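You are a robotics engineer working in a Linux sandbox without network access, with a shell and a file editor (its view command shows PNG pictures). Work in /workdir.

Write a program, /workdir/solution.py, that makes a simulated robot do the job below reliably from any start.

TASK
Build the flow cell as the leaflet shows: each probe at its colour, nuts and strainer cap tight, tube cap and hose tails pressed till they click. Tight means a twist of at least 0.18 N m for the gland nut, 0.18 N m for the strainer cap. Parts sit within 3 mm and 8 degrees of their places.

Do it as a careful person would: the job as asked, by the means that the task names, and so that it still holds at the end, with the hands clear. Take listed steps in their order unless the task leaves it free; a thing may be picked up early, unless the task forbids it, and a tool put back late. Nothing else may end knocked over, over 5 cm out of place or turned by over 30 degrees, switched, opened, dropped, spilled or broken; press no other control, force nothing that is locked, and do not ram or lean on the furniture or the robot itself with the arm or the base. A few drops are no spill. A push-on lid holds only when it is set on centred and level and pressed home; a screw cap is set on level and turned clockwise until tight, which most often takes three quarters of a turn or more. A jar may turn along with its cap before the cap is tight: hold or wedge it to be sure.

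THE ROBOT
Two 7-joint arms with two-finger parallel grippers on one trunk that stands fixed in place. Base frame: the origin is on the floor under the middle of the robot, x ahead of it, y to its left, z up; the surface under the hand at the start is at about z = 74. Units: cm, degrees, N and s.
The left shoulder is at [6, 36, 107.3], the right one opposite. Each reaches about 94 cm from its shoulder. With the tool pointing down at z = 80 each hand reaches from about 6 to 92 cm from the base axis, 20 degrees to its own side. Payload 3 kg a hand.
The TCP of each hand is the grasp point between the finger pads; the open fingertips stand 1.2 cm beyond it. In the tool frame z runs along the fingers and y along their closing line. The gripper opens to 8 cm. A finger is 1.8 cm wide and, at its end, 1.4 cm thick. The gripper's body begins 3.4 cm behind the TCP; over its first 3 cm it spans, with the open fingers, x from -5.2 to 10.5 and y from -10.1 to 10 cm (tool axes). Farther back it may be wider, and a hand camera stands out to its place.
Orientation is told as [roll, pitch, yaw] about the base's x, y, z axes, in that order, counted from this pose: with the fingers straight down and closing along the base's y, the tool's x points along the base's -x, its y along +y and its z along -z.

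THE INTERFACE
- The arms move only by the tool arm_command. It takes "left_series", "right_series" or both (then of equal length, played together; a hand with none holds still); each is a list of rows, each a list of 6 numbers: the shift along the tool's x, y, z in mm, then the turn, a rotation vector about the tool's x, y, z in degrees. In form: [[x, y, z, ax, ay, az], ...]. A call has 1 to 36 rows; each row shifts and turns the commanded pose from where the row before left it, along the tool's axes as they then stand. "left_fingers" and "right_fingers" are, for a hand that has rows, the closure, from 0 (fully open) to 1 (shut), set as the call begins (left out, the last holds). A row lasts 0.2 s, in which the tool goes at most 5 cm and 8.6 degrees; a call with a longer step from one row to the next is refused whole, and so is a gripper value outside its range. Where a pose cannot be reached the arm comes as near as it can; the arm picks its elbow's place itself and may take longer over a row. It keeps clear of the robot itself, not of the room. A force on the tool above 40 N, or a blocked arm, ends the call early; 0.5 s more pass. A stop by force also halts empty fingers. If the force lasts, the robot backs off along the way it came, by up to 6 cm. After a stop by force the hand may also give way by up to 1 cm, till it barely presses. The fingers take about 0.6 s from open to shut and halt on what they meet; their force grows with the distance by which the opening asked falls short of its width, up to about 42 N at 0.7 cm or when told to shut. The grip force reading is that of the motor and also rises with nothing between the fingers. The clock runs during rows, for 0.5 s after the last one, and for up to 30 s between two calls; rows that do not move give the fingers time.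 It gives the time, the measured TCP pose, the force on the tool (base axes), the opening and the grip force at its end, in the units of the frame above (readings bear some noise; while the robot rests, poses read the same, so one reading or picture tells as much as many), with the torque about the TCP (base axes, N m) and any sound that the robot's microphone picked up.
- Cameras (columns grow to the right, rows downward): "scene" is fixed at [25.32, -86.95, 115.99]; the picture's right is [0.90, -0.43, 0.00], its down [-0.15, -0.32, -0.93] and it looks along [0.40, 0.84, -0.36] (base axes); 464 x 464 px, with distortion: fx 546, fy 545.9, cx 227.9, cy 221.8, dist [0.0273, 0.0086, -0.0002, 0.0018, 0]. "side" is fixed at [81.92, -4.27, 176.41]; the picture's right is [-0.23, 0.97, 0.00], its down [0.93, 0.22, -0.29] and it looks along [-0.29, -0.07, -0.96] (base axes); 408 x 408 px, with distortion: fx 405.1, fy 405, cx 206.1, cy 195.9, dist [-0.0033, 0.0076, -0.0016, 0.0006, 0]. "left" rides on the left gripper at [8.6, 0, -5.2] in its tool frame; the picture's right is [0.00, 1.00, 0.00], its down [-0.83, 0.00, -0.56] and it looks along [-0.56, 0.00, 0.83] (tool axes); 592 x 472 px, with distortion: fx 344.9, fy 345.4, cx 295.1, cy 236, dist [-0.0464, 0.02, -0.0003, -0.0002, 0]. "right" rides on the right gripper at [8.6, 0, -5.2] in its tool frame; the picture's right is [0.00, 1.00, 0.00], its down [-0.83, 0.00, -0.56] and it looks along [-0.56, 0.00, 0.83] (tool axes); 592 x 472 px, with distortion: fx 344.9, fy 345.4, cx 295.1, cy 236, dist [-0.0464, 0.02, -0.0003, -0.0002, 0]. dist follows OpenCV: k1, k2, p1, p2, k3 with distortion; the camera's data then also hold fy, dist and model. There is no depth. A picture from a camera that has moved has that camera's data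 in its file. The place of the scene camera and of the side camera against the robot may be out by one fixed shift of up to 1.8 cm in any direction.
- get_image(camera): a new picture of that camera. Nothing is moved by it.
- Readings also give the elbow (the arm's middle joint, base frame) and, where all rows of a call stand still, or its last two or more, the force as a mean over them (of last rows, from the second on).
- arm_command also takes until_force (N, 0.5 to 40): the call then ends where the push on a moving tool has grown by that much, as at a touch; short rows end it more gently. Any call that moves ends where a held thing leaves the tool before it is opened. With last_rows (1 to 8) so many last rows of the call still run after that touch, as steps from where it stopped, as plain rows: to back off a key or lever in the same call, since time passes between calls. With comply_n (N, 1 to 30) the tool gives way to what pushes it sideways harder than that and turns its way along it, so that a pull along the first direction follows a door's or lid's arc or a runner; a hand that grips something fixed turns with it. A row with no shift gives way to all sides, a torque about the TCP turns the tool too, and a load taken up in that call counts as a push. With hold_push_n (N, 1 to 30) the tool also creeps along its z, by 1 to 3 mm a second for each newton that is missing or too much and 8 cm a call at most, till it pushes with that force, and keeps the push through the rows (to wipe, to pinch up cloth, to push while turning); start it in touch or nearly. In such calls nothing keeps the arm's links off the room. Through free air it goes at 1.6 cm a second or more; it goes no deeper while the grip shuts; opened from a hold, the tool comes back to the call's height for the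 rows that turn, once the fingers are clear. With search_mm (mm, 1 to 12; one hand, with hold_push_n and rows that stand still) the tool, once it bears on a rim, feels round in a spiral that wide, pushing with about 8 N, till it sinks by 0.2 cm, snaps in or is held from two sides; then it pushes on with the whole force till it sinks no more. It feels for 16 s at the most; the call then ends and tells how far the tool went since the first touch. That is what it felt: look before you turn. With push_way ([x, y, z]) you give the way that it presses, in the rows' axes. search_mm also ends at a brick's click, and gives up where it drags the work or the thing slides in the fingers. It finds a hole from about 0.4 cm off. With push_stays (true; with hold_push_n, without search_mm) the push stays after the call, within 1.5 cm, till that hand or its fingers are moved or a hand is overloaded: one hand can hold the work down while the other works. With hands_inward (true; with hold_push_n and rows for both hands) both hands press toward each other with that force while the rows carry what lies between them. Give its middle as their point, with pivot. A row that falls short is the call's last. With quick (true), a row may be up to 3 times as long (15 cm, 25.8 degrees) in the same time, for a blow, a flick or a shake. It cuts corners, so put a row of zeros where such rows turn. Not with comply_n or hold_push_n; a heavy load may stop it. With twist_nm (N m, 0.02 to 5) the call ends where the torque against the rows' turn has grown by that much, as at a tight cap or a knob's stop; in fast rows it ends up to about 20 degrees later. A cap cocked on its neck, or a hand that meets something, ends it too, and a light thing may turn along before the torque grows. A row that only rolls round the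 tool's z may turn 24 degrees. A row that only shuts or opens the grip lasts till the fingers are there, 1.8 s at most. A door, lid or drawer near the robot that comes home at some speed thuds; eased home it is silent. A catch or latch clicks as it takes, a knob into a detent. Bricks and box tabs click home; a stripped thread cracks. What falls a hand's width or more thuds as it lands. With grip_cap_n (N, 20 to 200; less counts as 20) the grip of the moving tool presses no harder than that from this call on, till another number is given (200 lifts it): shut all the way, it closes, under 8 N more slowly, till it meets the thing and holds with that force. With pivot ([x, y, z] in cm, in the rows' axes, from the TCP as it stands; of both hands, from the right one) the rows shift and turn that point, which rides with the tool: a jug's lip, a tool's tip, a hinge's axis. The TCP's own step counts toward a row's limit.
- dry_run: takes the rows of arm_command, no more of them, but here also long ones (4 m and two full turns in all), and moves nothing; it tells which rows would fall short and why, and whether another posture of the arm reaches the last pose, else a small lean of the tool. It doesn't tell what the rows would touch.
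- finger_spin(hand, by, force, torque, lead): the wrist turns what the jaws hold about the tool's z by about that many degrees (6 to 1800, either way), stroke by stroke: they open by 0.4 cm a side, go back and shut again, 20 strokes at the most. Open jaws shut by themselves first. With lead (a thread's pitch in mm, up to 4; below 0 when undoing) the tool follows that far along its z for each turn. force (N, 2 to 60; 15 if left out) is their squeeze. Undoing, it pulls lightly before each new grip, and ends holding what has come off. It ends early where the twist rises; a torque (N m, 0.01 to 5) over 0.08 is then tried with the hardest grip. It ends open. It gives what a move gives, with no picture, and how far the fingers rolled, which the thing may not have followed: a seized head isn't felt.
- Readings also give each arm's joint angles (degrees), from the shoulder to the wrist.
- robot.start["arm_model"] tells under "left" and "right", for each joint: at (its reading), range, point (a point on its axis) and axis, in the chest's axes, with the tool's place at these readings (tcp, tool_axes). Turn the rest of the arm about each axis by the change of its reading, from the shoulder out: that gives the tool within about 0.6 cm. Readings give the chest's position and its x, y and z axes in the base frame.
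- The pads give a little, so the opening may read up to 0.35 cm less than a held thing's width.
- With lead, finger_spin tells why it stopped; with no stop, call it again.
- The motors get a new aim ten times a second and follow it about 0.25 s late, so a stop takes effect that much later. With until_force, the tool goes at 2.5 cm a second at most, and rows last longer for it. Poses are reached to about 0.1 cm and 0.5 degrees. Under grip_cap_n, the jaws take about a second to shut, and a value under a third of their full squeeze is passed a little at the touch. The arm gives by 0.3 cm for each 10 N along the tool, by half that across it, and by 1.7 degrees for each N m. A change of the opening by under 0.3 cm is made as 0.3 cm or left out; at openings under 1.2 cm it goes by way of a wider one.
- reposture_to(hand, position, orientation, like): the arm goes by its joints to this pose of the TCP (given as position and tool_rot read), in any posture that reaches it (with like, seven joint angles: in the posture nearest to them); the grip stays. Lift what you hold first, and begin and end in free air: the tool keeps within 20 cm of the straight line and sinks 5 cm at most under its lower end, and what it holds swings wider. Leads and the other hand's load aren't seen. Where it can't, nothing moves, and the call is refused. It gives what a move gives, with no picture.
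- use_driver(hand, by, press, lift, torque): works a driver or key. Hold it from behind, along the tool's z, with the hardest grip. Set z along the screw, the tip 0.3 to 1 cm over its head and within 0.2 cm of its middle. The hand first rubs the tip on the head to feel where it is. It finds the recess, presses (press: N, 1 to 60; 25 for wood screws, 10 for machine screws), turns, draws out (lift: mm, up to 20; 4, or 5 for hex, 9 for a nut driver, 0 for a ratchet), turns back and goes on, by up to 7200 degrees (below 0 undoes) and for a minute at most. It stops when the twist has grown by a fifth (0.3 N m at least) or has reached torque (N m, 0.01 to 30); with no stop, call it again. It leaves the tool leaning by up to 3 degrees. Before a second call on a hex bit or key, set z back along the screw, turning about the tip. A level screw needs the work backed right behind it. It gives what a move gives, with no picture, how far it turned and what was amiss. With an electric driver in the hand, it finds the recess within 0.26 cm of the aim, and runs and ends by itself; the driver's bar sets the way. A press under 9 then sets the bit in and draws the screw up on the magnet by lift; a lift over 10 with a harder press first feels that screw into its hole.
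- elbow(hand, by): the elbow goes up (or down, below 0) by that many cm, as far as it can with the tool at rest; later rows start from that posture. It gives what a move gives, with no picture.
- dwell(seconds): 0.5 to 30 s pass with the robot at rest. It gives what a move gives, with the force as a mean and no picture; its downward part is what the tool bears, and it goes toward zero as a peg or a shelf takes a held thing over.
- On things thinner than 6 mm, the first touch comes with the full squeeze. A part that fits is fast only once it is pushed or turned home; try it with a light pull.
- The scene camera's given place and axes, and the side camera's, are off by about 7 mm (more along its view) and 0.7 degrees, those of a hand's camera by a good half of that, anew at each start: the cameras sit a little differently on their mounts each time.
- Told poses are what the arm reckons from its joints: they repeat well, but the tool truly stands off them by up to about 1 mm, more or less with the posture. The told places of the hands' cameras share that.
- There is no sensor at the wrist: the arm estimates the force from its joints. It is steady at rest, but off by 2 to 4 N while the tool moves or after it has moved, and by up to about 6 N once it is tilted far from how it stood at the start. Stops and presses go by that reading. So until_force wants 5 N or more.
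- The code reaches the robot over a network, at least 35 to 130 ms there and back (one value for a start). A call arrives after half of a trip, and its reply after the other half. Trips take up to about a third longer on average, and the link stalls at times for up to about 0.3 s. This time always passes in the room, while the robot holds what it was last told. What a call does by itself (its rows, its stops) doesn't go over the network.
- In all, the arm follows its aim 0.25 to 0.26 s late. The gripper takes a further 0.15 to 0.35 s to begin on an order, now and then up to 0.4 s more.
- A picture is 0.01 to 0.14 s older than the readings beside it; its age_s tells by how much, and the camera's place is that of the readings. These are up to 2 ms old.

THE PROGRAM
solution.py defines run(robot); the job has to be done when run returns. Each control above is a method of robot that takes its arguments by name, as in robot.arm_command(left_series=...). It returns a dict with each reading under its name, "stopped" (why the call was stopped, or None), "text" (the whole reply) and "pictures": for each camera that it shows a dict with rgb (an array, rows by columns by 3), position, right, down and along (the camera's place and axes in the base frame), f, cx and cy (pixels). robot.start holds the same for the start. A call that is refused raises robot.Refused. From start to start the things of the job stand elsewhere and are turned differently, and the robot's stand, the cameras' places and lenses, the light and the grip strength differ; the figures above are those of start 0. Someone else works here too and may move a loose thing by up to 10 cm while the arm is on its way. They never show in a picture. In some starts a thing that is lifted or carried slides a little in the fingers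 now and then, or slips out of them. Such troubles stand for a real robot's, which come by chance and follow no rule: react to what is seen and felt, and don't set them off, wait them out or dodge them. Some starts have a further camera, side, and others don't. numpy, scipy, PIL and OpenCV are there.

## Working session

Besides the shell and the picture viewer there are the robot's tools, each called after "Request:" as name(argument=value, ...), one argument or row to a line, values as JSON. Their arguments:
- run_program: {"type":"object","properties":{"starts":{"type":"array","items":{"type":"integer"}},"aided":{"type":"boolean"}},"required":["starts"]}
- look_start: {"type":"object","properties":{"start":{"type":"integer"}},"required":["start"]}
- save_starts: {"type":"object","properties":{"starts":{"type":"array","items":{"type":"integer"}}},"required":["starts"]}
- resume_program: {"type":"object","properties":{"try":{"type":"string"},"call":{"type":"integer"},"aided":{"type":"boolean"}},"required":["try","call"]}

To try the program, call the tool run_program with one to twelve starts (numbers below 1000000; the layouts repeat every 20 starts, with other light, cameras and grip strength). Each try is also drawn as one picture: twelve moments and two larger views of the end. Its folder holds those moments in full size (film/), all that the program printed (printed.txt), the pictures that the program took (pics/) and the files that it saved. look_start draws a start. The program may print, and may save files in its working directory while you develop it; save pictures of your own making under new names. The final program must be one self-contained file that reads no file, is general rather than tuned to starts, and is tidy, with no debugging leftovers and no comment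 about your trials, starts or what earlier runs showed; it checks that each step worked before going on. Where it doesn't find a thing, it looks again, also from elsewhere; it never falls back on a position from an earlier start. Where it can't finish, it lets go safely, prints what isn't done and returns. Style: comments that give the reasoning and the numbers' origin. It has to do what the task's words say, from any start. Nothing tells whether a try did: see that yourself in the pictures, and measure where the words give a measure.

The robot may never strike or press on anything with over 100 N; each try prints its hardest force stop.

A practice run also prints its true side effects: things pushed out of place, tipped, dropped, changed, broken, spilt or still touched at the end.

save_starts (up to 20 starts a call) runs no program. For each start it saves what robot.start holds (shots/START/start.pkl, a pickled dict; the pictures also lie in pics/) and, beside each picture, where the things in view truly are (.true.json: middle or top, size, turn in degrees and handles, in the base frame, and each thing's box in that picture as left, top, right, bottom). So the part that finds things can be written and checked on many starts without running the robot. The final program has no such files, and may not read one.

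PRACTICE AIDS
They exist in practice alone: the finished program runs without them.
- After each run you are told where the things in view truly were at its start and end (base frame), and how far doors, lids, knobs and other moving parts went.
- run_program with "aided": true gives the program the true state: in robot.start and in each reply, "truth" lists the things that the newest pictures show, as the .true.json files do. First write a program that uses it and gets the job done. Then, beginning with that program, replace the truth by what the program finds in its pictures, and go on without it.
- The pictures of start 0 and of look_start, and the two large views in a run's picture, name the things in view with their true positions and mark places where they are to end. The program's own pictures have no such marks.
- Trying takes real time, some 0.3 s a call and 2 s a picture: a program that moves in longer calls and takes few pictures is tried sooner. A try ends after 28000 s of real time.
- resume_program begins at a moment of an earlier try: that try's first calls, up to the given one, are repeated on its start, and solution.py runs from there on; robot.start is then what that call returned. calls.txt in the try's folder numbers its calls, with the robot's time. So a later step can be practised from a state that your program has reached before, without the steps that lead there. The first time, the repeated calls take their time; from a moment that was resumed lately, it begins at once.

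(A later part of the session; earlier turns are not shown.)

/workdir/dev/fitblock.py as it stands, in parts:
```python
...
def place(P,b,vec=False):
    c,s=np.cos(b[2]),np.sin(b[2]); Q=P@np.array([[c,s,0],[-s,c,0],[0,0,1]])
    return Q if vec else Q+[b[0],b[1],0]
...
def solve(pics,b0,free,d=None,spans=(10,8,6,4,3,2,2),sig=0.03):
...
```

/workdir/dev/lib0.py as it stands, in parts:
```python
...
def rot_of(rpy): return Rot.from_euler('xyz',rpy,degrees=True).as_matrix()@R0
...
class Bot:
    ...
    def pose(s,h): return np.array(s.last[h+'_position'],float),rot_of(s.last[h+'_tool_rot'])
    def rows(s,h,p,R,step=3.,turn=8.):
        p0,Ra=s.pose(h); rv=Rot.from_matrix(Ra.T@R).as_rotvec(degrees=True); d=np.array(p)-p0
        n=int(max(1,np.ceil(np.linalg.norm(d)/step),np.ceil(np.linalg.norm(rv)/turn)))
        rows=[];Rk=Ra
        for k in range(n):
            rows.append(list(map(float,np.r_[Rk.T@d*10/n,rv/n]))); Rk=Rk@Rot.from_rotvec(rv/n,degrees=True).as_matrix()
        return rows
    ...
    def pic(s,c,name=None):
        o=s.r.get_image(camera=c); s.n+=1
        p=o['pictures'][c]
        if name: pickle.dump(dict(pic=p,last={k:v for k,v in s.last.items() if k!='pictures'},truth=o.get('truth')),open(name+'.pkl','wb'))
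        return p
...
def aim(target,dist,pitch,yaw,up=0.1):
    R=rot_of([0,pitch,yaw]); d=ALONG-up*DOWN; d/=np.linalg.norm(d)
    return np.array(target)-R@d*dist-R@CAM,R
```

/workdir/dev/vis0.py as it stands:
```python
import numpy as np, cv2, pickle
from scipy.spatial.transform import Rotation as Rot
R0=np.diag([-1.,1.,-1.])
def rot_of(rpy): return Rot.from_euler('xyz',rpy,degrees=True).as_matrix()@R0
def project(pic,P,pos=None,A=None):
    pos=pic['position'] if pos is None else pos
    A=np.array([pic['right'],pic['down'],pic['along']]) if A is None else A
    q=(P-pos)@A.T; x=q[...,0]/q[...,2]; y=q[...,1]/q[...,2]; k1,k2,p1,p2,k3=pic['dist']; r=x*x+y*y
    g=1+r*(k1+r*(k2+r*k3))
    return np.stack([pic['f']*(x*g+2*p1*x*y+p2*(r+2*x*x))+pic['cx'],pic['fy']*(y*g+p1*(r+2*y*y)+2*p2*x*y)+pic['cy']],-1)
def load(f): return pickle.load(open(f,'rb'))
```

View /workdir/v/m.png

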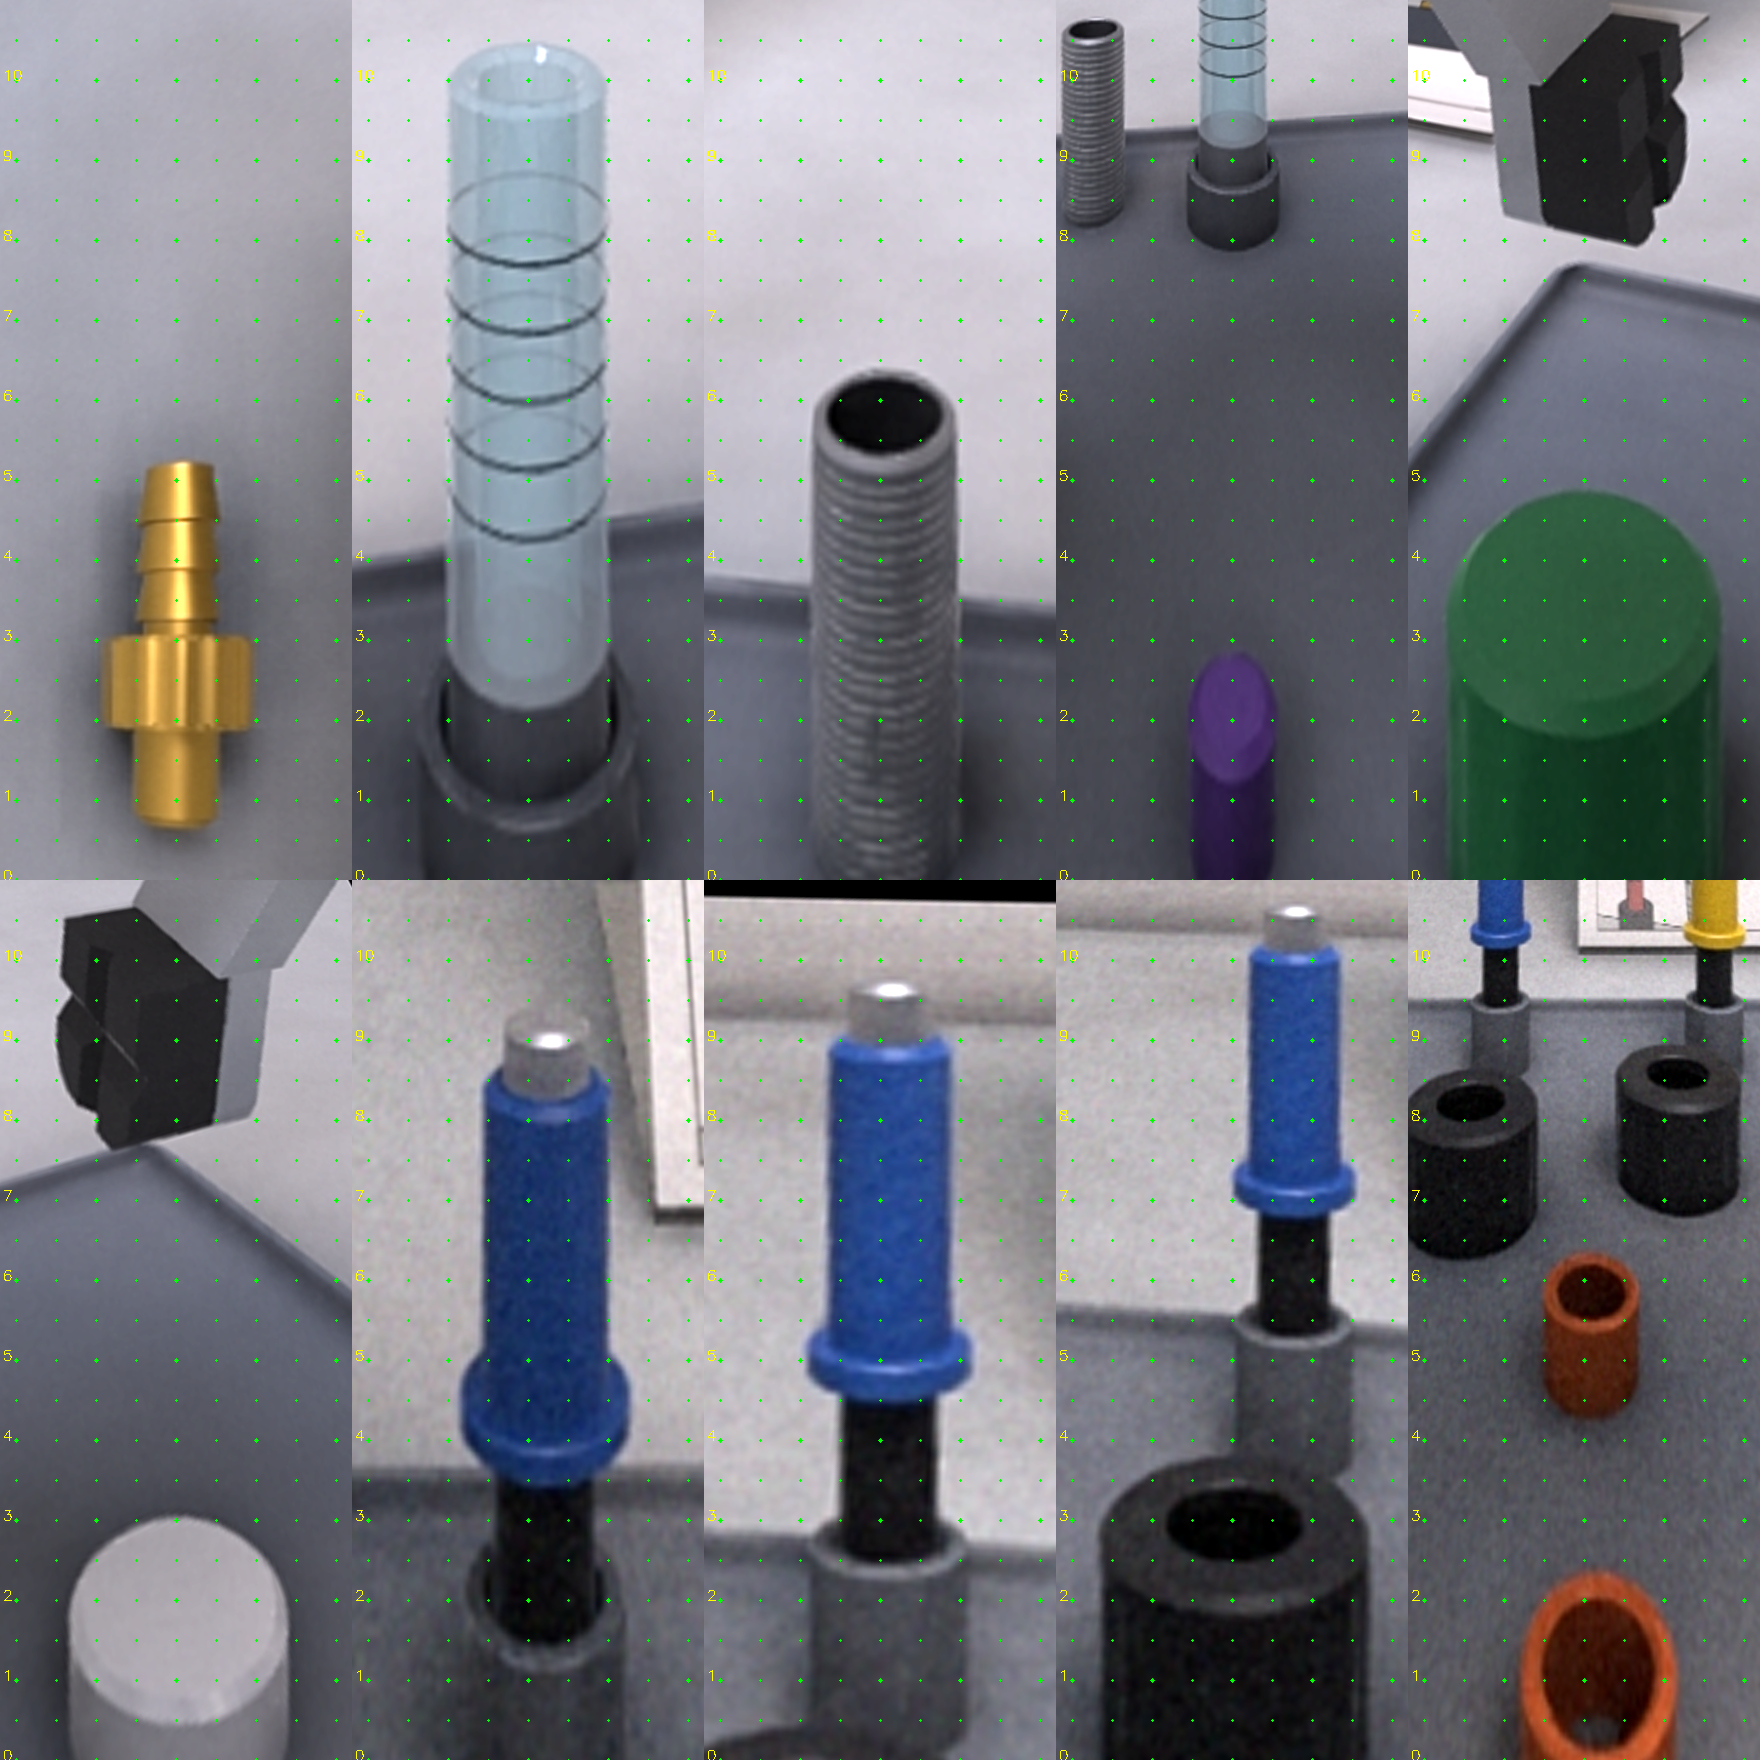

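```bash
cd /workdir
cat > dev/lib1.py <<'E'
import sys; sys.path.insert(0,'/workdir/dev')
import fitblock as FB
D=dict(L=14.1,w=2.4,y0=1.0,zt=78.5,la=-1.3,lb=-0.41,lw=1.795,r0=0.95,z0=79.6,r1=0.89,z1=79.8,r4=1.05,z4=78.78,sy=-4.0,zs=77.2,rs=0.53,ro=0.98,zp=75.48,ix=8.8,iy=-4.0,iw=1.205,ih=0.555,px=14.48,py=5.98,pitch=6.0,ex=12.0,sx=12.0)
np.set_printoptions(precision=2,suppress=True,linewidth=170)
class Arm:
    def __init__(s,b,h): s.b=b; s.h=h; s.sync()
    def sync(s): s.p,s.R=s.b.pose(s.h)
    @property
    def at(s): return s.b.pose(s.h)[0]
    def call(s,rows,gap=None,**kw):
        if gap is not None: kw[s.h+'_fingers']=float(np.clip(1-gap/8,0,1))
        s.b.last=o=s.b.r.arm_command(**{s.h+'_series':rows},**kw); return o
    def go(s,p,R=None,step=4.5,still=0,**kw):
        R=s.R if R is None else R; p=np.array(p,float)
        rv=Rot.from_matrix(s.R.T@R).as_rotvec(degrees=True); d=p-s.p
        n=int(max(1,np.ceil(np.linalg.norm(d)/step),np.ceil(np.linalg.norm(rv)/8.4))); rows=[];Rk=s.R
        for k in range(n):
            rows.append(list(map(float,np.r_[Rk.T@d*10/n,rv/n]))); Rk=Rk@Rot.from_rotvec(rv/n,degrees=True).as_matrix()
        o=s.call(rows+[[0]*6]*still,**kw); s.p,s.R=p,R
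        if o['stopped']: s.sync()
        return o
    def up(s,d,**kw): return s.go(s.p+[0,0,d],**kw)
    def resync(s):
        e=s.at-s.p
        if np.linalg.norm(e)>0.12: print('   resync',e); s.sync()
    def rep(s,tag,ref=0):
        o=s.b.last;h=s.h
        extra={k:v for k,v in o.items() if not k.startswith(('left','right','chest')) and k not in('text','time_s','pictures','truth','stopped')}
        print(f'{tag:14s} t{o["time_s"]:.0f}',s.at-ref,o[h+'_tool_rot'],'F',o[h+'_ft_force'],'T',o[h+'_ft_torque'],'gap',o[h+'_finger_gap'],o[h+'_finger_force'],o['stopped'] or '',extra or '')
def calibrate(b,a,blk):
    s=1 if a.h=='left' else -1; c=blk['centre']; pics=[]
    for k,(pi,ya,d) in enumerate([(25,0,28),(-5,-s*45,26),(15,-s*100,26),(5,s*30,26)]):
        a.go(*aim([c[0],c[1],78],d,pi,ya),still=1); pics.append(b.pic(a.h,f'{a.h}_c{k}'))
    x,_,_,_=FB.solve(pics,[c[0],c[1],np.radians(blk['yaw'])],[],D); a.x=x; print('calib',a.h,x[:9]); pickle.dump(x,open(a.h+'_cal.pk','wb'))
    a.port=lambda u,v,z:FB.place(np.array([u,v,z],float),x)
E
cat > dev/e5.py <<'E'
def run(robot):
    b=Bot(robot); T=robot.start['truth']; blk=[t for t in T if t['name']=='flow cell block'][0]
    L,R=Arm(b,'left'),Arm(b,'right'); V=rot_of([0,0,0]); park={'left':[42,48,100],'right':[42,-48,100]}
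    def things(n): return [t for t in T if t['name']==n and t['tilt']<5]
    def best_yaw(t):
        c=np.array(t['centre'][:2]); best=None
        for y in range(-80,81,20):
            e=np.array([-np.sin(np.radians(y)),np.cos(np.radians(y))])
            cl=min(min(np.linalg.norm(c+k*e*(t['size'][0]/2+1.3)-np.array(o['centre'][:2])) for k in(-1,1))-o['size'][0]/2 for o in T if o is not t and o is not blk)
            sc=min(cl,2.2)-abs(y)/300
            if best is None or sc>best[0]: best=(sc,y)
        return best[1]
    def pick(a,t,s,w,name,cap=200):
        c=t['centre']; p=np.array([c[0],c[1],t['foot_top_z'][0]+s]); Rr=rot_of([0,0,best_yaw(t)])
        a.go([p[0],p[1],92],Rr,gap=w+1.4); a.resync(); a.go(p+[0,0,4],still=1); b.pic(a.h,name+'_pre'); a.go(p,step=1.5,still=1); a.rep('at '+name,p)
        a.go(p,gap=0,grip_cap_n=cap); a.rep('  grip',p); a.go([p[0],p[1],92],step=2.5); a.rep('  lifted',p); T.remove(t)
    def insert(a,q,s,name,deep,Rr=V,force=8):
        p=q+[0,0,s]; a.go([p[0],p[1],max(92,p[2]+2)],Rr); a.go(p+[0,0,1.5],step=3,still=1); b.pic(a.h,name+'_hover'); a.rep('hover '+name,p)
        a.go(p+[0,0,0.3],step=.6); a.go(p-[0,0,deep],step=max(.15,(deep+.3)/35),until_force=force); a.rep('  down',p)
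        if a.at[2]>p[2]-min(deep-.1,0.3):
            a.call([[0]*6]*3,hold_push_n=10,search_mm=3); a.sync(); a.rep('  search',p)
        return p
    def release(a,w,name):
        a.go(a.p,gap=w+1.0); a.go([a.p[0],a.p[1],max(a.p[2]+5,88)],step=2.5); a.resync(); b.pic(a.h,name+'_done')
        print('  truth',[(t['name'],t['centre'],t['tilt']) for t in b.last.get('truth',[]) if np.linalg.norm(np.array(t['centre'][:2])-a.p[:2])<2.5 and t['name']!='flow cell block'])
    R.go(park['right'],V); calibrate(b,L,blk)
    for i,t in enumerate(things('probe seal')):
        pick(L,t,1.9,1.7,f'seal{i}',20); q=L.port(6*i-6,1,79.8); insert(L,q,1.9,f'seal{i}',0.6); release(L,1.7,f'seal{i}')
        L.go(q+[0,0,3.2],gap=0,grip_cap_n=20); L.go(q+[0,0,1.2],step=.15,until_force=10); L.rep('  press',q+[0,0,1.2]); L.go([q[0],q[1],90]); L.resync()
    for i,n in enumerate(['acidity','oxygen','conductivity']):
        pick(L,things(n+' probe')[0],7.0,1.5,n); q=L.port(6*i-6,1,80.4); p=insert(L,q,7,n,4.6)
        L.go(L.p-[0,0,1.5],step=.1,until_force=15); L.rep('  press',p); release(L,1.5,n)
    for i,t in enumerate(things('gland nut')):
        pick(L,t,3.1,3.2,f'nut{i}'); q=L.port(6*i-6,1,85.1); p=insert(L,q,3.1,f'nut{i}',6.5)
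        if i<2:
            for k in range(2):
                b.last=robot.finger_spin(hand='left',by=720,force=20,torque=0.25,lead=1.5); L.sync(); L.rep('  spin',p)
        else:
            for k in range(5):
                L.go(L.p,gap=0); L.call([[0,0,0,0,0,12]]*12,hold_push_n=4,twist_nm=0.4); L.sync(); L.rep('  turn',p)
                if k<4: L.go(L.p,gap=4.2); L.go(L.p,V); L.resync()
        release(L,3.2,f'nut{i}')
    L.go([L.p[0],L.p[1],96],V); L.go(park['left'],V); calibrate(b,R,blk)
    pick(R,things('strainer screen')[0],5.6,1.8,'screen',20); insert(R,R.port(-12,1,79.6),5.6,'screen',4.2); release(R,1.8,'screen')
    pick(R,things('strainer cap')[0],3.7,3.4,'cap'); p=insert(R,R.port(-12,1,81.2),3.7,'cap',2.8)
    for k in range(2):
        b.last=robot.finger_spin(hand='right',by=720,force=20,torque=0.25,lead=1.5); R.sync(); R.rep('  spin',p)
    release(R,3.4,'cap')
    pick(R,things('sight tube')[0],8.5,2,'tube'); p=insert(R,R.port(12,1,78.8),8.5,'tube',3.5); R.go(R.p-[0,0,1.5],step=.1,until_force=15); R.rep('  press',p); top=R.at[2]+1.1+.5; release(R,2,'tube')
    pick(R,things('meter float')[0],2.1,1.1,'float',20); insert(R,R.port(12,1,top),2.1,'float',0.6); release(R,1.1,'float')
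    pick(R,things('tube cap')[0],1.55,2.7,'lid'); p=insert(R,R.port(12,1,top),1.55,'lid',1.6); R.go(R.p-[0,0,2],step=.1,until_force=30); R.rep('  press',p); release(R,2.7,'lid')
    R.go(*aim(R.port(0,0,80),28,-10,0)); b.pic('right','end')
E
cat dev/lib0.py dev/lib1.py dev/e5.py > solution.py
```

```text
(no output)
```

Request:
run_program(
  starts=[2,11,17],
  aided=true,
)

```text
start 2: the program ran to its end; ended at 665 s after 257 calls; force stops 0; side effects: none; picture: runs/006_start2/film.png
truly, at the start (base frame, cm): flow cell block middle [57.7, -5.6, 76.9], turned 171.0 degrees; probe seal middle [56.4, 19.1, 75.3], turned -65.0 degrees; acidity probe middle [67.2, 22.0, 78.9], turned -89.0 degrees; probe seal middle [56.4, 36.4, 74.8], turned 155.0 degrees; oxygen probe middle [67.3, 15.0, 78.9], turned -89.0 degrees; probe seal middle [51.3, 19.0, 75.3], turned 88.0 degrees; conductivity probe middle [67.1, 29.0, 78.9], turned -89.0 degrees; strainer screen middle [68.9, -35.1, 77.2], turned 12.0 degrees; sight tube middle [68.3, -39.3, 79.3], turned -86.0 degrees; meter float middle [57.3, -38.7, 75.4], turned -111.0 degrees; gland nut middle [61.7, 31.5, 75.8], turned -73.0 degrees; gland nut middle [60.6, 21.9, 75.8], turned -89.0 degrees; gland nut middle [62.0, 16.8, 75.8], turned -18.0 degrees; strainer cap middle [60.0, -33.1, 76.1], turned -50.0 degrees; tube cap middle [60.5, -44.7, 75.2], turned -163.0 degrees; hose tail middle [55.0, -24.5, 74.9], turned -85.0 degrees
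truly, at the end (base frame, cm): flow cell block middle [57.7, -5.6, 76.9], turned 171.0 degrees; probe seal middle [63.5, -7.5, 79.9], turned -69.0 degrees; acidity probe middle [63.5, -7.5, 80.9], turned -91.0 degrees; probe seal middle [57.5, -6.6, 79.9], turned 147.0 degrees; oxygen probe middle [57.5, -6.6, 80.9], turned -90.0 degrees; probe seal middle [51.7, -5.5, 79.9], turned 84.0 degrees; conductivity probe middle [51.7, -5.5, 80.9], turned -90.0 degrees; strainer screen middle [69.4, -8.5, 78.5], turned -28.0 degrees; sight tube middle [45.7, -4.6, 80.6], turned -87.0 degrees; meter float middle [45.8, -4.6, 79.3], turned -98.0 degrees; gland nut middle [63.5, -7.5, 80.2], turned -83.0 degrees; gland nut middle [57.6, -6.5, 80.6], turned 49.0 degrees; gland nut middle [61.9, 17.0, 75.8], turned -19.0 degrees; strainer cap middle [69.4, -8.5, 80.0], turned -156.0 degrees; tube cap middle [45.7, -4.6, 85.2], turned -164.0 degrees; hose tail middle [55.0, -24.5, 74.9], turned -85.0 degrees
 was asked; the commanded pose now lies on the row's line, as far along as the tool got {'stopped in row 7 (right hand)': "the force on the tool changed by as much as was asked; the commanded pose now lies on the row's line, as far along as the tool got"}
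  truth [('sight tube', [45.7, -4.6, 80.6], 0)]
   resync [-0.07 -0.03  0.12]
at float       t627 [ 0.04 -0.14 -0.02] [-0.3, 0.2, 0.1] F [0.6, -1.5, 0.7] T [0.19, 0.15, 0.14] gap 2.5 0.1  
  grip         t629 [ 0.04 -0.13 -0.02] [-0.3, 0.2, 0.1] F [0.7, -1.5, 0.6] T [0.2, 0.17, 0.14] gap 0.99 19.0  
  lifted       t631 [ 0.1  -0.03 15.36] [-0.3, 0.2, 0.1] F [0.1, -1.5, 1.1] T [0.21, 0.0, 0.12] gap 0.99 18.9  
hover float    t634 [ 0.12 -0.02  1.16] [-0.4, 0.1, -0.1] F [-0.1, -1.6, 1.6] T [0.24, 0.03, 0.03] gap 0.99 18.5  
  down         t637 [ 0.14  0.02 -0.93] [-0.4, 0.1, -0.1] F [0.2, -0.5, 2.4] T [0.13, 0.06, 0.05] gap 0.99 19.1  
   resync [ 0.16  0.05 -0.33]
  truth [('sight tube', [45.7, -4.6, 80.6], 0), ('meter float', [45.8, -4.5, 79.3], 0)]
at lid         t645 [ 0.05 -0.04  0.08] [-0.1, 0.0, 0.0] F [-1.0, -0.5, 2.2] T [0.17, 0.03, 0.05] gap 4.1 0.1  
  grip         t646 [ 0.05 -0.03  0.08] [-0.1, 0.0, 0.0] F [-0.9, -0.4, 2.1] T [0.16, 0.04, 0.05] gap 2.56 36.0  
  lifted       t648 [-0.06  0.   16.03] [-0.1, 0.1, 0.0] F [0.8, -1.5, -0.6] T [0.2, 0.05, 0.01] gap 2.56 35.8  
hover lid      t652 [-0.08 -0.06  1.57] [0.0, 0.0, 0.0] F [0.4, -1.1, 0.6] T [0.26, 0.02, 0.08] gap 2.56 36.3  
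  down         t657 [-0.01  0.05 -1.17] [-0.1, 0.0, 0.0] F [-0.7, -1.0, 2.5] T [0.16, -0.04, 0.01] gap 2.56 36.1 stopped in row 13 (right hand): the force on the tool changed by as much as was asked; the commanded pose now lies on the row's line, as far along as the tool got {'stopped in row 13 (right hand)': "the force on the tool changed by as much as was asked; the commanded pose now lies on the row's line, as far along as the tool got"}
  press        t661 [ 0.07  0.03 -1.39] [-0.1, -0.5, 0.0] F [-0.2, -0.9, 3.3] T [0.15, -0.03, 0.07] gap 2.56 36.1 stopped in row 18 (right hand): the force on the tool changed by as much as was asked; the commanded pose now lies on the row's line, as far along as the tool got {'heard': 'snap', 'stopped in row 18 (right hand)': "the force on the tool changed by as much as was asked; the commanded pose now lies on the row's line, as far along as the tool got"}
  truth [('sight tube', [45.7, -4.6, 80.6], 0), ('meter float', [45.8, -4.6, 79.3], 0), ('tube cap', [45.7, -4.6, 85.2], 0)]

start 11: the program ran to its end; ended at 594 s after 261 calls; force stops 2, the hardest at 40 N; side effects: none; picture: runs/006_start11/film.png
truly, at the start (base frame, cm): flow cell block middle [53.8, -6.8, 76.9], turned -108.0 degrees; probe seal middle [73.4, 10.1, 74.8], turned -60.0 degrees; acidity probe middle [68.1, 23.0, 78.9], turned -90.0 degrees; probe seal middle [50.3, 36.2, 74.8], turned -130.0 degrees; oxygen probe middle [68.1, 16.0, 78.9], turned -90.0 degrees; probe seal middle [70.8, 19.3, 75.3], turned 102.0 degrees; conductivity probe middle [68.1, 30.0, 78.9], turned -90.0 degrees; strainer screen middle [67.0, -43.7, 77.2], turned 64.0 degrees; sight tube middle [68.1, -37.0, 79.3], turned -90.0 degrees; meter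 float middle [73.3, -24.5, 74.9], turned -56.0 degrees; gland nut middle [56.7, 32.3, 75.8], turned -4.0 degrees; gland nut middle [58.6, 22.3, 75.8], turned 123.0 degrees; gland nut middle [59.7, 15.0, 75.8], turned -169.0 degrees; strainer cap middle [65.9, -30.4, 76.1], turned 156.0 degrees; tube cap middle [61.5, -45.3, 75.2], turned -75.0 degrees; hose tail middle [54.0, -28.4, 75.4], turned 131.0 degrees
truly, at the end (base frame, cm): flow cell block middle [53.8, -6.8, 76.9], turned -108.0 degrees; probe seal middle [56.6, -1.4, 79.9], turned -54.0 degrees; acidity probe middle [56.7, -1.4, 80.9], turned -82.0 degrees; probe seal middle [54.7, -7.2, 79.9], turned -140.0 degrees; oxygen probe middle [54.7, -7.2, 80.9], turned -101.0 degrees; probe seal middle [52.8, -12.7, 80.0], turned 101.0 degrees; conductivity probe middle [45.1, -7.5, 75.5], turned 90.0 degrees; strainer screen middle [58.4, 4.2, 78.5], turned 65.0 degrees; sight tube middle [51.0, -18.5, 80.6], turned -93.0 degrees; meter float middle [50.9, -18.5, 79.3], turned -43.0 degrees; gland nut middle [56.6, -1.4, 80.2], turned -18.0 degrees; gland nut middle [54.7, -7.1, 80.2], turned 114.0 degrees; gland nut middle [52.9, -12.8, 80.5], turned 114.0 degrees; strainer cap middle [65.9, -30.3, 76.1], turned 156.0 degrees; tube cap middle [51.0, -18.5, 85.2], turned -78.0 degrees; hose tail middle [54.0, -28.4, 75.4], turned 131.0 degrees
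s so far': '2, the hardest at 40 N'}
  grip         t559 [ 0.01 -0.02  0.08] [0.2, -0.4, 0.0] F [-0.6, 0.3, 2.3] T [0.08, 0.04, 0.08] gap 1.01 21.7  {'stops so far': '2, the hardest at 40 N'}
  lifted       t561 [-0.04 -0.02 15.97] [0.2, -0.4, 0.0] F [-0.2, 0.6, -0.2] T [-0.22, -0.09, -0.02] gap 1.01 21.9  {'stops so far': '2, the hardest at 40 N'}
hover float    t564 [-0.12 -0.07  1.47] [0.2, -0.4, 0.0] F [-1.4, 0.4, 2.3] T [-0.16, -0.29, -0.11] gap 1.01 22.3  {'stops so far': '2, the hardest at 40 N'}
  down         t567 [-0.09 -0.05 -0.61] [0.2, -0.4, 0.0] F [0.3, 0.2, 1.7] T [-0.13, -0.13, -0.11] gap 1.01 22.1  {'stops so far': '2, the hardest at 40 N'}
  truth [('sight tube', [51.0, -18.5, 80.6], 0), ('meter float', [51.1, -18.4, 79.3], 0)]
at lid         t575 [0.02 0.03 0.25] [-0.1, -0.5, 0.0] F [-3.1, 1.5, 6.5] T [-0.41, -0.17, 0.12] gap 4.1 0.0  {'stops so far': '2, the hardest at 40 N'}
  grip         t576 [ 0.03 -0.14  0.22] [-0.3, -0.5, -0.2] F [-3.3, -0.4, 7.5] T [-0.3, -0.16, 0.13] gap 2.57 44.7  {'stops so far': '2, the hardest at 40 N'}
  lifted       t578 [-0.13 -0.04 15.99] [0.0, -0.2, 0.0] F [-0.8, 0.2, -0.1] T [-0.12, -0.25, 0.08] gap 2.57 44.5  {'stops so far': '2, the hardest at 40 N'}
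hover lid      t581 [-0.13 -0.03  1.45] [0.0, -0.3, 0.0] F [0.0, 0.9, 1.9] T [-0.23, -0.07, 0.1] gap 2.57 45.4  {'stops so far': '2, the hardest at 40 N'}
  down         t586 [ 0.   -0.07 -1.04] [0.0, -0.3, 0.0] F [-2.2, 0.1, 3.8] T [0.04, -0.24, -0.05] gap 2.57 44.7 stopped in row 13 (right hand): the force on the tool changed by as much as was asked; the commanded pose now lies on the row's line, as far along as the tool got {'stops so far': '2, the hardest at 40 N', 'stopped in row 13 (right hand)': "the force on the tool changed by as much as was asked; the commanded pose now lies on the row's line, as far along as the tool got"}
  press        t590 [ 0.23  0.05 -1.41] [0.1, -0.7, 0.0] F [-2.3, 0.1, 5.0] T [0.01, -0.05, -0.09] gap 2.55 45.3 stopped in row 20 (right hand): the force on the tool changed by as much as was asked; the commanded pose now lies on the row's line, as far along as the tool got {'heard': 'snap', 'stops so far': '2, the hardest at 40 N', 'stopped in row 20 (right hand)': "the force on the tool changed by as much as was asked; the commanded pose now lies on the row's line, as far along as the tool got"}
  truth [('sight tube', [51.0, -18.5, 80.6], 0), ('meter float', [50.9, -18.5, 79.3], 0), ('tube cap', [51.0, -18.5, 85.2], 0)]

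start 17: the program ran to its end; ended at 629 s after 256 calls; force stops 1, the hardest at 40 N; side effects: none; picture: runs/006_start17/film.png
truly, at the start (base frame, cm): flow cell block middle [58.4, -0.5, 76.9], turned 3.0 degrees; probe seal middle [50.3, 33.2, 74.8], turned 136.0 degrees; acidity probe middle [67.9, 21.4, 78.9], turned -92.0 degrees; probe seal middle [56.7, 36.5, 74.8], turned -44.0 degrees; oxygen probe middle [67.7, 14.4, 78.9], turned -92.0 degrees; probe seal middle [53.4, 19.1, 75.3], turned -80.0 degrees; conductivity probe middle [68.2, 28.4, 78.9], turned -92.0 degrees; strainer screen middle [50.2, -23.5, 76.7], turned 136.0 degrees; sight tube middle [68.9, -38.3, 79.3], turned -91.0 degrees; meter float middle [66.5, -46.0, 75.4], turned -135.0 degrees; gland nut middle [58.2, 30.0, 75.8], turned -46.0 degrees; gland nut middle [59.7, 22.9, 75.8], turned -33.0 degrees; gland nut middle [57.1, 12.8, 75.8], turned 109.0 degrees; strainer cap middle [64.0, -32.4, 76.1], turned -61.0 degrees; tube cap middle [60.3, -47.6, 75.2], turned 82.0 degrees; hose tail middle [56.7, -27.9, 75.4], turned -83.0 degrees
truly, at the end (base frame, cm): flow cell block middle [58.4, -0.5, 76.9], turned 3.0 degrees; probe seal middle [52.3, 0.2, 79.9], turned 133.0 degrees; acidity probe middle [52.3, 0.2, 80.9], turned -93.0 degrees; probe seal middle [58.3, 0.5, 79.9], turned -47.0 degrees; oxygen probe middle [58.3, 0.5, 80.9], turned -95.0 degrees; probe seal middle [62.8, 21.1, 75.4], turned 68.0 degrees; conductivity probe middle [64.3, 0.8, 80.2], turned -94.0 degrees; strainer screen middle [46.3, -0.1, 78.5], turned 136.0 degrees; sight tube middle [70.3, 1.0, 80.6], turned -93.0 degrees; meter float middle [70.3, 0.9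, 79.3], turned -110.0 degrees; gland nut middle [52.3, 0.2, 80.2], turned 43.0 degrees; gland nut middle [58.3, 0.5, 80.2], turned -39.0 degrees; gland nut middle [64.3, 0.8, 80.4], turned -107.0 degrees; strainer cap middle [46.3, -0.1, 80.3], turned -159.0 degrees; tube cap middle [70.3, 1.0, 85.2], turned 80.0 degrees; hose tail middle [56.7, -27.9, 75.4], turned -83.0 degrees
0.4, 1.0, 80.6], 1)]
   resync [ 0.06 -0.15  0.06]
at float       t589 [-0.05  0.09 -0.05] [-0.1, -0.1, -0.1] F [0.0, 0.6, -0.7] T [0.02, -0.06, 0.03] gap 2.51 0.0  
  grip         t591 [-0.05  0.1  -0.05] [-0.1, -0.1, -0.1] F [0.1, 0.8, -0.8] T [-0.01, -0.06, 0.05] gap 1.01 19.3  
  lifted       t593 [-0.13  0.09 15.36] [-0.2, -0.1, -0.1] F [-0.2, 0.4, -1.0] T [0.36, -0.02, -0.23] gap 1.01 19.1  
hover float    t597 [-0.22  0.09  1.42] [0.0, 0.0, 0.1] F [0.3, 0.9, -1.3] T [0.11, -0.09, 0.1] gap 0.99 19.8  
  down         t600 [-0.16  0.08 -0.69] [0.0, 0.0, 0.2] F [-0.2, 0.4, -0.9] T [-0.05, -0.08, 0.1] gap 0.99 19.1  
   resync [-0.16  0.06 -0.15]
  truth [('sight tube', [70.4, 1.0, 80.6], 0), ('meter float', [70.4, 0.9, 79.3], 0)]
   resync [-0.11  0.    0.19]
at lid         t608 [ 0.04 -0.01  0.26] [0.0, 0.0, 0.2] F [0.0, 0.2, 0.6] T [0.09, -0.23, -0.01] gap 4.1 0.0 stopped in row 4 (right hand): the force on the tool passed its limit at 40 N (the readings are from after the stop); the commanded pose is now the measured one {'stops so far': '1, the hardest at 40 N', 'stopped in row 4 (right hand)': 'the force on the tool passed its limit at 40 N (the readings are from after the stop); the commanded pose is now the measured one'}
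  grip         t609 [ 0.04 -0.13  0.25] [-0.2, 0.0, 0.1] F [-1.2, -1.5, 6.1] T [-0.13, -0.07, 0.0] gap 2.58 40.9  {'stops so far': '1, the hardest at 40 N'}
  lifted       t611 [-0.03  0.02 15.96] [0.0, 0.1, 0.1] F [0.1, 0.9, -1.1] T [0.02, -0.02, -0.06] gap 2.58 41.2  {'stops so far': '1, the hardest at 40 N'}
hover lid      t615 [0.04 0.01 1.46] [0.0, 0.0, 0.2] F [0.1, 0.8, -1.6] T [0.02, -0.21, 0.0] gap 2.58 41.2  {'stops so far': '1, the hardest at 40 N'}
  down         t619 [ 0.08  0.03 -0.96] [0.0, 0.1, 0.2] F [-0.3, 0.8, -0.7] T [0.18, -0.02, -0.13] gap 2.58 41.0 stopped in row 13 (right hand): the force on the tool changed by as much as was asked; the commanded pose now lies on the row's line, as far along as the tool got {'stops so far': '1, the hardest at 40 N', 'stopped in row 13 (right hand)': "the force on the tool changed by as much as was asked; the commanded pose now lies on the row's line, as far along as the tool got"}
  press        t624 [ 0.34  0.2  -1.15] [0.3, -0.7, 0.2] F [-2.7, -0.8, 26.3] T [0.05, 0.08, -0.05] gap 2.58 40.9  {'heard': 'snap', 'stops so far': '1, the hardest at 40 N'}
  truth [('sight tube', [70.3, 1.0, 80.6], 0), ('meter float', [70.3, 0.9, 79.3], 0), ('tube cap', [70.3, 1.0, 85.2], 0)]
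```

```bash
cd /workdir; cat > dev/short.sh <<'E'
sed -E "s/\{'stopped in row[^}]*\}//; s/stopped in row ([0-9]+) \((left|right) hand\): the force on the tool changed by as much as was asked; the commanded pose now lies on the row's line, as far along as the tool got/TOUCH\1/; s/'stopped in row [^:]*: \"[^\"]*\"//; s/'stops so far': '[^']*'//; s/  +/ /g" "$@"
E
bash dev/short.sh runs/006_start2/printed.txt | grep -v -E "^at |lifted|resync|^ grip" | cut -c1-420
```

```text
calib left [57.74 -5.45 2.99 0.27 0.4 0.96 0. -0. -0.01]
hover seal0 t29 [-0. -0.02 1.5 ] [0.1, 0.0, 0.1] F [0.0, -0.1, 0.0] T [-0.01, 0.05, 0.08] gap 1.66 16.8 
 down t32 [ 0.01 -0.04 -0.01] [0.1, 0.0, 0.1] F [-0.1, 0.1, 1.4] T [0.12, 0.1, 0.06] gap 1.66 17.7 TOUCH6 
 search t37 [-0.22 -0.12 -0.68] [0.1, 0.0, 0.1] F [0.5, -0.9, 2.1] T [0.17, 0.0, -0.08] gap 1.66 17.5 stopped in row 3 (left hand): it sank and bears again, or is held from two sides; the commanded pose is now the measured one {'the left tool went since the first touch': [-0.26, -0.08, -0.67], 'stopped in row 3 (left hand)': 'it sank and bears again, or is held from two sides; the commanded pose is now the measured o
 truth [('probe seal', [63.5, -7.5, 79.9], 0)]
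 press t44 [ 0.03 -0.01 0.93] [0.1, -0.1, 0.1] F [0.4, -0.6, 1.6] T [0.14, 0.08, 0.04] gap 0.0 0.1 TOUCH13 
hover seal1 t58 [ 0.05 -0.04 1.44] [0.0, -0.2, -0.2] F [1.0, -0.7, 0.4] T [0.16, -0.08, 0.06] gap 1.63 17.0 
 down t61 [ 0.07 -0.07 -0.34] [0.0, -0.1, -0.2] F [1.1, -0.5, 0.8] T [0.11, 0.15, -0.03] gap 1.63 17.2 TOUCH6 
 truth [('probe seal', [57.5, -6.5, 79.9], 0)]
 press t68 [-0.03 0.07 0.94] [0.2, 0.2, 0.1] F [1.0, -1.2, 1.2] T [0.16, 0.12, -0.1] gap 0.0 3.3 TOUCH12 
hover seal2 t81 [-0.06 0.05 1.44] [0.4, 0.0, -0.2] F [1.1, 0.3, 1.1] T [0.07, 0.16, -0.09] gap 1.66 17.3 
 down t84 [-0.04 -0.04 -0.52] [0.3, 0.0, -0.3] F [1.3, -2.5, 3.1] T [0.08, 0.24, 0.02] gap 1.66 17.2 
 truth [('probe seal', [51.6, -5.5, 79.9], 0)]
 press t90 [-0.04 -0. 0.94] [0.4, 0.3, -0.2] F [0.9, 0.6, 1.4] T [0.0, 0.08, -0.04] gap 0.0 0.1 TOUCH12 
hover acidity t102 [ 0.15 -0.05 1.54] [-0.3, -0.4, 0.1] F [-0.1, -1.4, 0.5] T [0.14, -0.07, -0.14] gap 1.5 35.7 
 down t110 [ 0.15 -0.09 -3.94] [-0.3, -0.3, 0.1] F [0.5, 0.3, 0.8] T [0.05, 0.11, -0.09] gap 1.5 35.9 TOUCH33 
 press t113 [ 0.15 -0.09 -3.94] [-0.2, -0.3, 0.1] F [0.4, 0.3, 1.2] T [-0.01, 0.02, -0.09] gap 1.5 35.9 TOUCH9 
 truth [('probe seal', [63.5, -7.5, 79.9], 0), ('acidity probe', [63.6, -7.5, 81.0], 0)]
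hover oxygen t125 [ 0.03 -0. 1.49] [-0.1, 0.0, 0.1] F [0.9, 0.6, 0.4] T [0.0, 0.15, -0.09] gap 1.5 35.7 
 down t133 [ 0.04 -0.05 -3.89] [0.1, 0.2, 0.1] F [0.8, -0.3, 1.3] T [0.22, 0.21, -0.03] gap 1.5 36.0 TOUCH32 
 press t136 [ 0.05 -0.06 -3.89] [0.2, 0.2, 0.1] F [0.8, 0.3, 1.4] T [0.05, 0.25, 0.05] gap 1.5 35.6 TOUCH9 
 truth [('probe seal', [57.5, -6.5, 79.9], 0), ('oxygen probe', [57.6, -6.5, 80.9], 0)]
hover conductivity t150 [-0.15 0.09 1.43] [-0.1, 0.0, 0.0] F [0.5, -1.5, -1.3] T [0.18, -0.02, 0.04] gap 1.5 35.7 
 down t158 [-0.15 0.05 -3.99] [-0.2, 0.0, 0.0] F [0.7, -1.6, 0.9] T [0.16, 0.2, 0.06] gap 1.5 36.1 TOUCH32 
 press t160 [-0.15 0.05 -3.99] [-0.2, 0.1, 0.0] F [0.2, -1.3, 1.6] T [0.11, 0.22, 0.05] gap 1.5 35.8 TOUCH9 
 truth [('probe seal', [51.7, -5.6, 79.9], 0), ('conductivity probe', [51.7, -5.5, 81.0], 0)]
hover nut0 t176 [0.02 0.1 1.48] [0.2, -0.1, -0.1] F [0.7, -0.2, 0.4] T [0.02, 0.09, -0.09] gap 3.04 36.4 
 down t185 [-0.02 -0.14 -5.77] [-0.1, -0.2, -0.2] F [1.8, -3.0, 0.9] T [-0.09, 0.27, -0.07] gap 3.04 36.2 TOUCH35 
 spin t229 [ 0.02 -0.12 -6.06] [0.2, 0.5, 179.5] F [0.9, -1.2, -0.4] T [0.17, 0.09, -0.07] gap 4.77 0.1 {'fingers rolled': 720.0, 'strokes': 5}
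 spin t267 [-0.11 -0.22 -6.17] [0.6, 0.1, -131.1] F [0.1, -1.4, 0.0] T [0.14, 0.02, -0.03] gap 4.77 0.1 the twist at the wrist rose to the torque asked for {'fingers rolled': 356.0, 'strokes': 4}
 truth [('probe seal', [63.5, -7.5, 79.9], 0), ('acidity probe', [63.5, -7.5, 80.9], 0), ('gland nut', [63.5, -7.5, 80.2], 0)]
hover nut1 t283 [-0.16 -0.06 1.55] [0.0, -0.2, -0.4] F [0.4, -0.4, 0.0] T [0.02, 0.21, -0.15] gap 3.04 36.2 
 down t289 [-0.06 -0.1 -2.7 ] [-0.1, -0.4, -0.4] F [0.7, -0.6, 1.4] T [0.28, 0.12, -0.12] gap 3.04 35.8 TOUCH20 
 spin t313 [-0.19 -0. -3.03] [0.0, 0.0, -80.2] F [0.5, -0.9, 2.1] T [0.0, 0.05, 0.1] gap 1.41 19.0 the grip shut on nothing {'fingers rolled': 260.0, 'strokes': 2}
 spin t353 [-0.09 -0.13 -3.05] [0.0, 0.0, 99.8] F [0.1, -0.8, 0.8] T [0.05, 0.02, -0.03] gap 2.3 0.0 {'fingers rolled': 720.0, 'strokes': 5}
 truth [('probe seal', [57.5, -6.6, 79.9], 0), ('oxygen probe', [57.5, -6.6, 80.9], 0), ('gland nut', [57.6, -6.5, 80.6], 0)]
hover nut2 t365 [7.08 5.01 9.04] [0.2, -0.3, 77.6] F [-0.5, -0.7, 1.3] T [0.11, -0.04, -0.07] gap 0.0 27.4 
 down t374 [7.04 5.05 1.14] [0.2, -0.3, 77.6] F [1.1, -1.4, 1.8] T [0.08, 0.1, -0.1] gap 0.0 27.4 
 search t386 [ 7.03 5.15 -6.91] [0.2, -0.3, 77.6] F [1.0, -0.8, 1.2] T [0.11, 0.13, 0.13] gap 0.0 28.3 
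 turn t388 [ 7.03 5.15 -6.91] [0.2, -0.3, 77.6] F [1.1, -0.8, 1.2] T [0.12, 0.13, 0.13] gap 0.0 28.0 
 turn t392 [ 7.05 5.24 -6.83] [0.2, -0.3, 77.1] F [1.0, -0.5, 0.8] T [0.05, 0.09, 0.05] gap 0.0 26.1 
 turn t397 [ 7.05 5.24 -6.83] [0.2, -0.3, 77.1] F [1.0, -0.5, 0.8] T [0.04, 0.09, 0.06] gap 0.0 26.8 
 turn t401 [ 7.05 5.24 -6.83] [0.2, -0.3, 77.1] F [1.0, -0.5, 0.8] T [0.04, 0.09, 0.06] gap 0.0 28.0 
 turn t406 [ 7.05 5.24 -6.83] [0.2, -0.3, 77.1] F [1.1, -0.4, 0.8] T [0.03, 0.1, 0.06] gap 0.0 27.7 
 truth []
calib right [57.84 -5.54 2.98 0.42 0.14 -0.01 -0. -0.01 -0.01]
hover screen t440 [ 0.03 -0.05 1.53] [-0.1, -0.1, -0.3] F [-0.8, -1.6, 0.7] T [0.22, -0.18, 0.0] gap 1.73 17.4 
 down t448 [ 0.02 -0.02 -3.76] [-0.1, -0.1, -0.2] F [-1.1, -0.6, 2.6] T [0.12, -0.05, 0.09] gap 1.73 17.5 TOUCH30 
 truth [('strainer screen', [69.4, -8.5, 78.5], 0)]
hover cap t462 [-0.01 -0.02 1.5 ] [0.2, 0.1, -0.1] F [0.0, -0.4, 1.1] T [0.09, -0.02, -0.19] gap 3.26 35.8 
 down t468 [ 0.06 -0.01 -1.88] [0.2, 0.1, -0.1] F [-0.4, -0.9, 0.3] T [0.12, -0.05, -0.1] gap 3.26 35.6 TOUCH19 
 spin t533 [-0.07 -0.1 -2.13] [-0.2, 0.3, 0.1] F [-0.2, -1.0, 2.2] T [0.18, -0.06, 0.05] gap 5.06 0.0 {'fingers rolled': 720.0, 'strokes': 6}
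 spin t597 [-0.14 -0.09 -2.34] [0.0, 0.1, 10.3] F [-0.2, -0.7, 1.3] T [0.16, 0.09, -0.01] gap 5.06 0.1 the twist at the wrist rose to the torque asked for {'fingers rolled': 460.0, 'strokes': 7}
 truth [('strainer screen', [69.4, -8.5, 78.5], 0), ('strainer cap', [69.4, -8.5, 80.0], 0)]
hover tube t611 [-0.03 -0.12 1.55] [0.2, 0.0, 0.1] F [-0.8, -0.5, 1.4] T [0.2, 0.0, 0.08] gap 1.98 36.1 
 down t618 [ 0.01 -0.05 -3.03] [0.2, 0.0, 0.1] F [-0.4, -1.2, 1.9] T [0.26, 0.0, 0.24] gap 1.98 36.1 TOUCH26 
 press t620 [ 0.01 -0.05 -3.03] [0.2, 0.0, 0.1] F [-0.9, -1.6, 2.3] T [0.25, 0.01, 0.19] gap 1.98 36.1 TOUCH7 
 truth [('sight tube', [45.7, -4.6, 80.6], 0)]
hover float t634 [ 0.12 -0.02 1.16] [-0.4, 0.1, -0.1] F [-0.1, -1.6, 1.6] T [0.24, 0.03, 0.03] gap 0.99 18.5 
 down t637 [ 0.14 0.02 -0.93] [-0.4, 0.1, -0.1] F [0.2, -0.5, 2.4] T [0.13, 0.06, 0.05] gap 0.99 19.1 
 truth [('sight tube', [45.7, -4.6, 80.6], 0), ('meter float', [45.8, -4.5, 79.3], 0)]
hover lid t652 [-0.08 -0.06 1.57] [0.0, 0.0, 0.0] F [0.4, -1.1, 0.6] T [0.26, 0.02, 0.08] gap 2.56 36.3 
 down t657 [-0.01 0.05 -1.17] [-0.1, 0.0, 0.0] F [-0.7, -1.0, 2.5] T [0.16, -0.04, 0.01] gap 2.56 36.1 TOUCH13 
 press t661 [ 0.07 0.03 -1.39] [-0.1, -0.5, 0.0] F [-0.2, -0.9, 3.3] T [0.15, -0.03, 0.07] gap 2.56 36.1 TOUCH18 {'heard': 'snap', }
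 truth [('sight tube', [45.7, -4.6, 80.6], 0), ('meter float', [45.8, -4.6, 79.3], 0), ('tube cap', [45.7, -4.6, 85.2], 0)]
```

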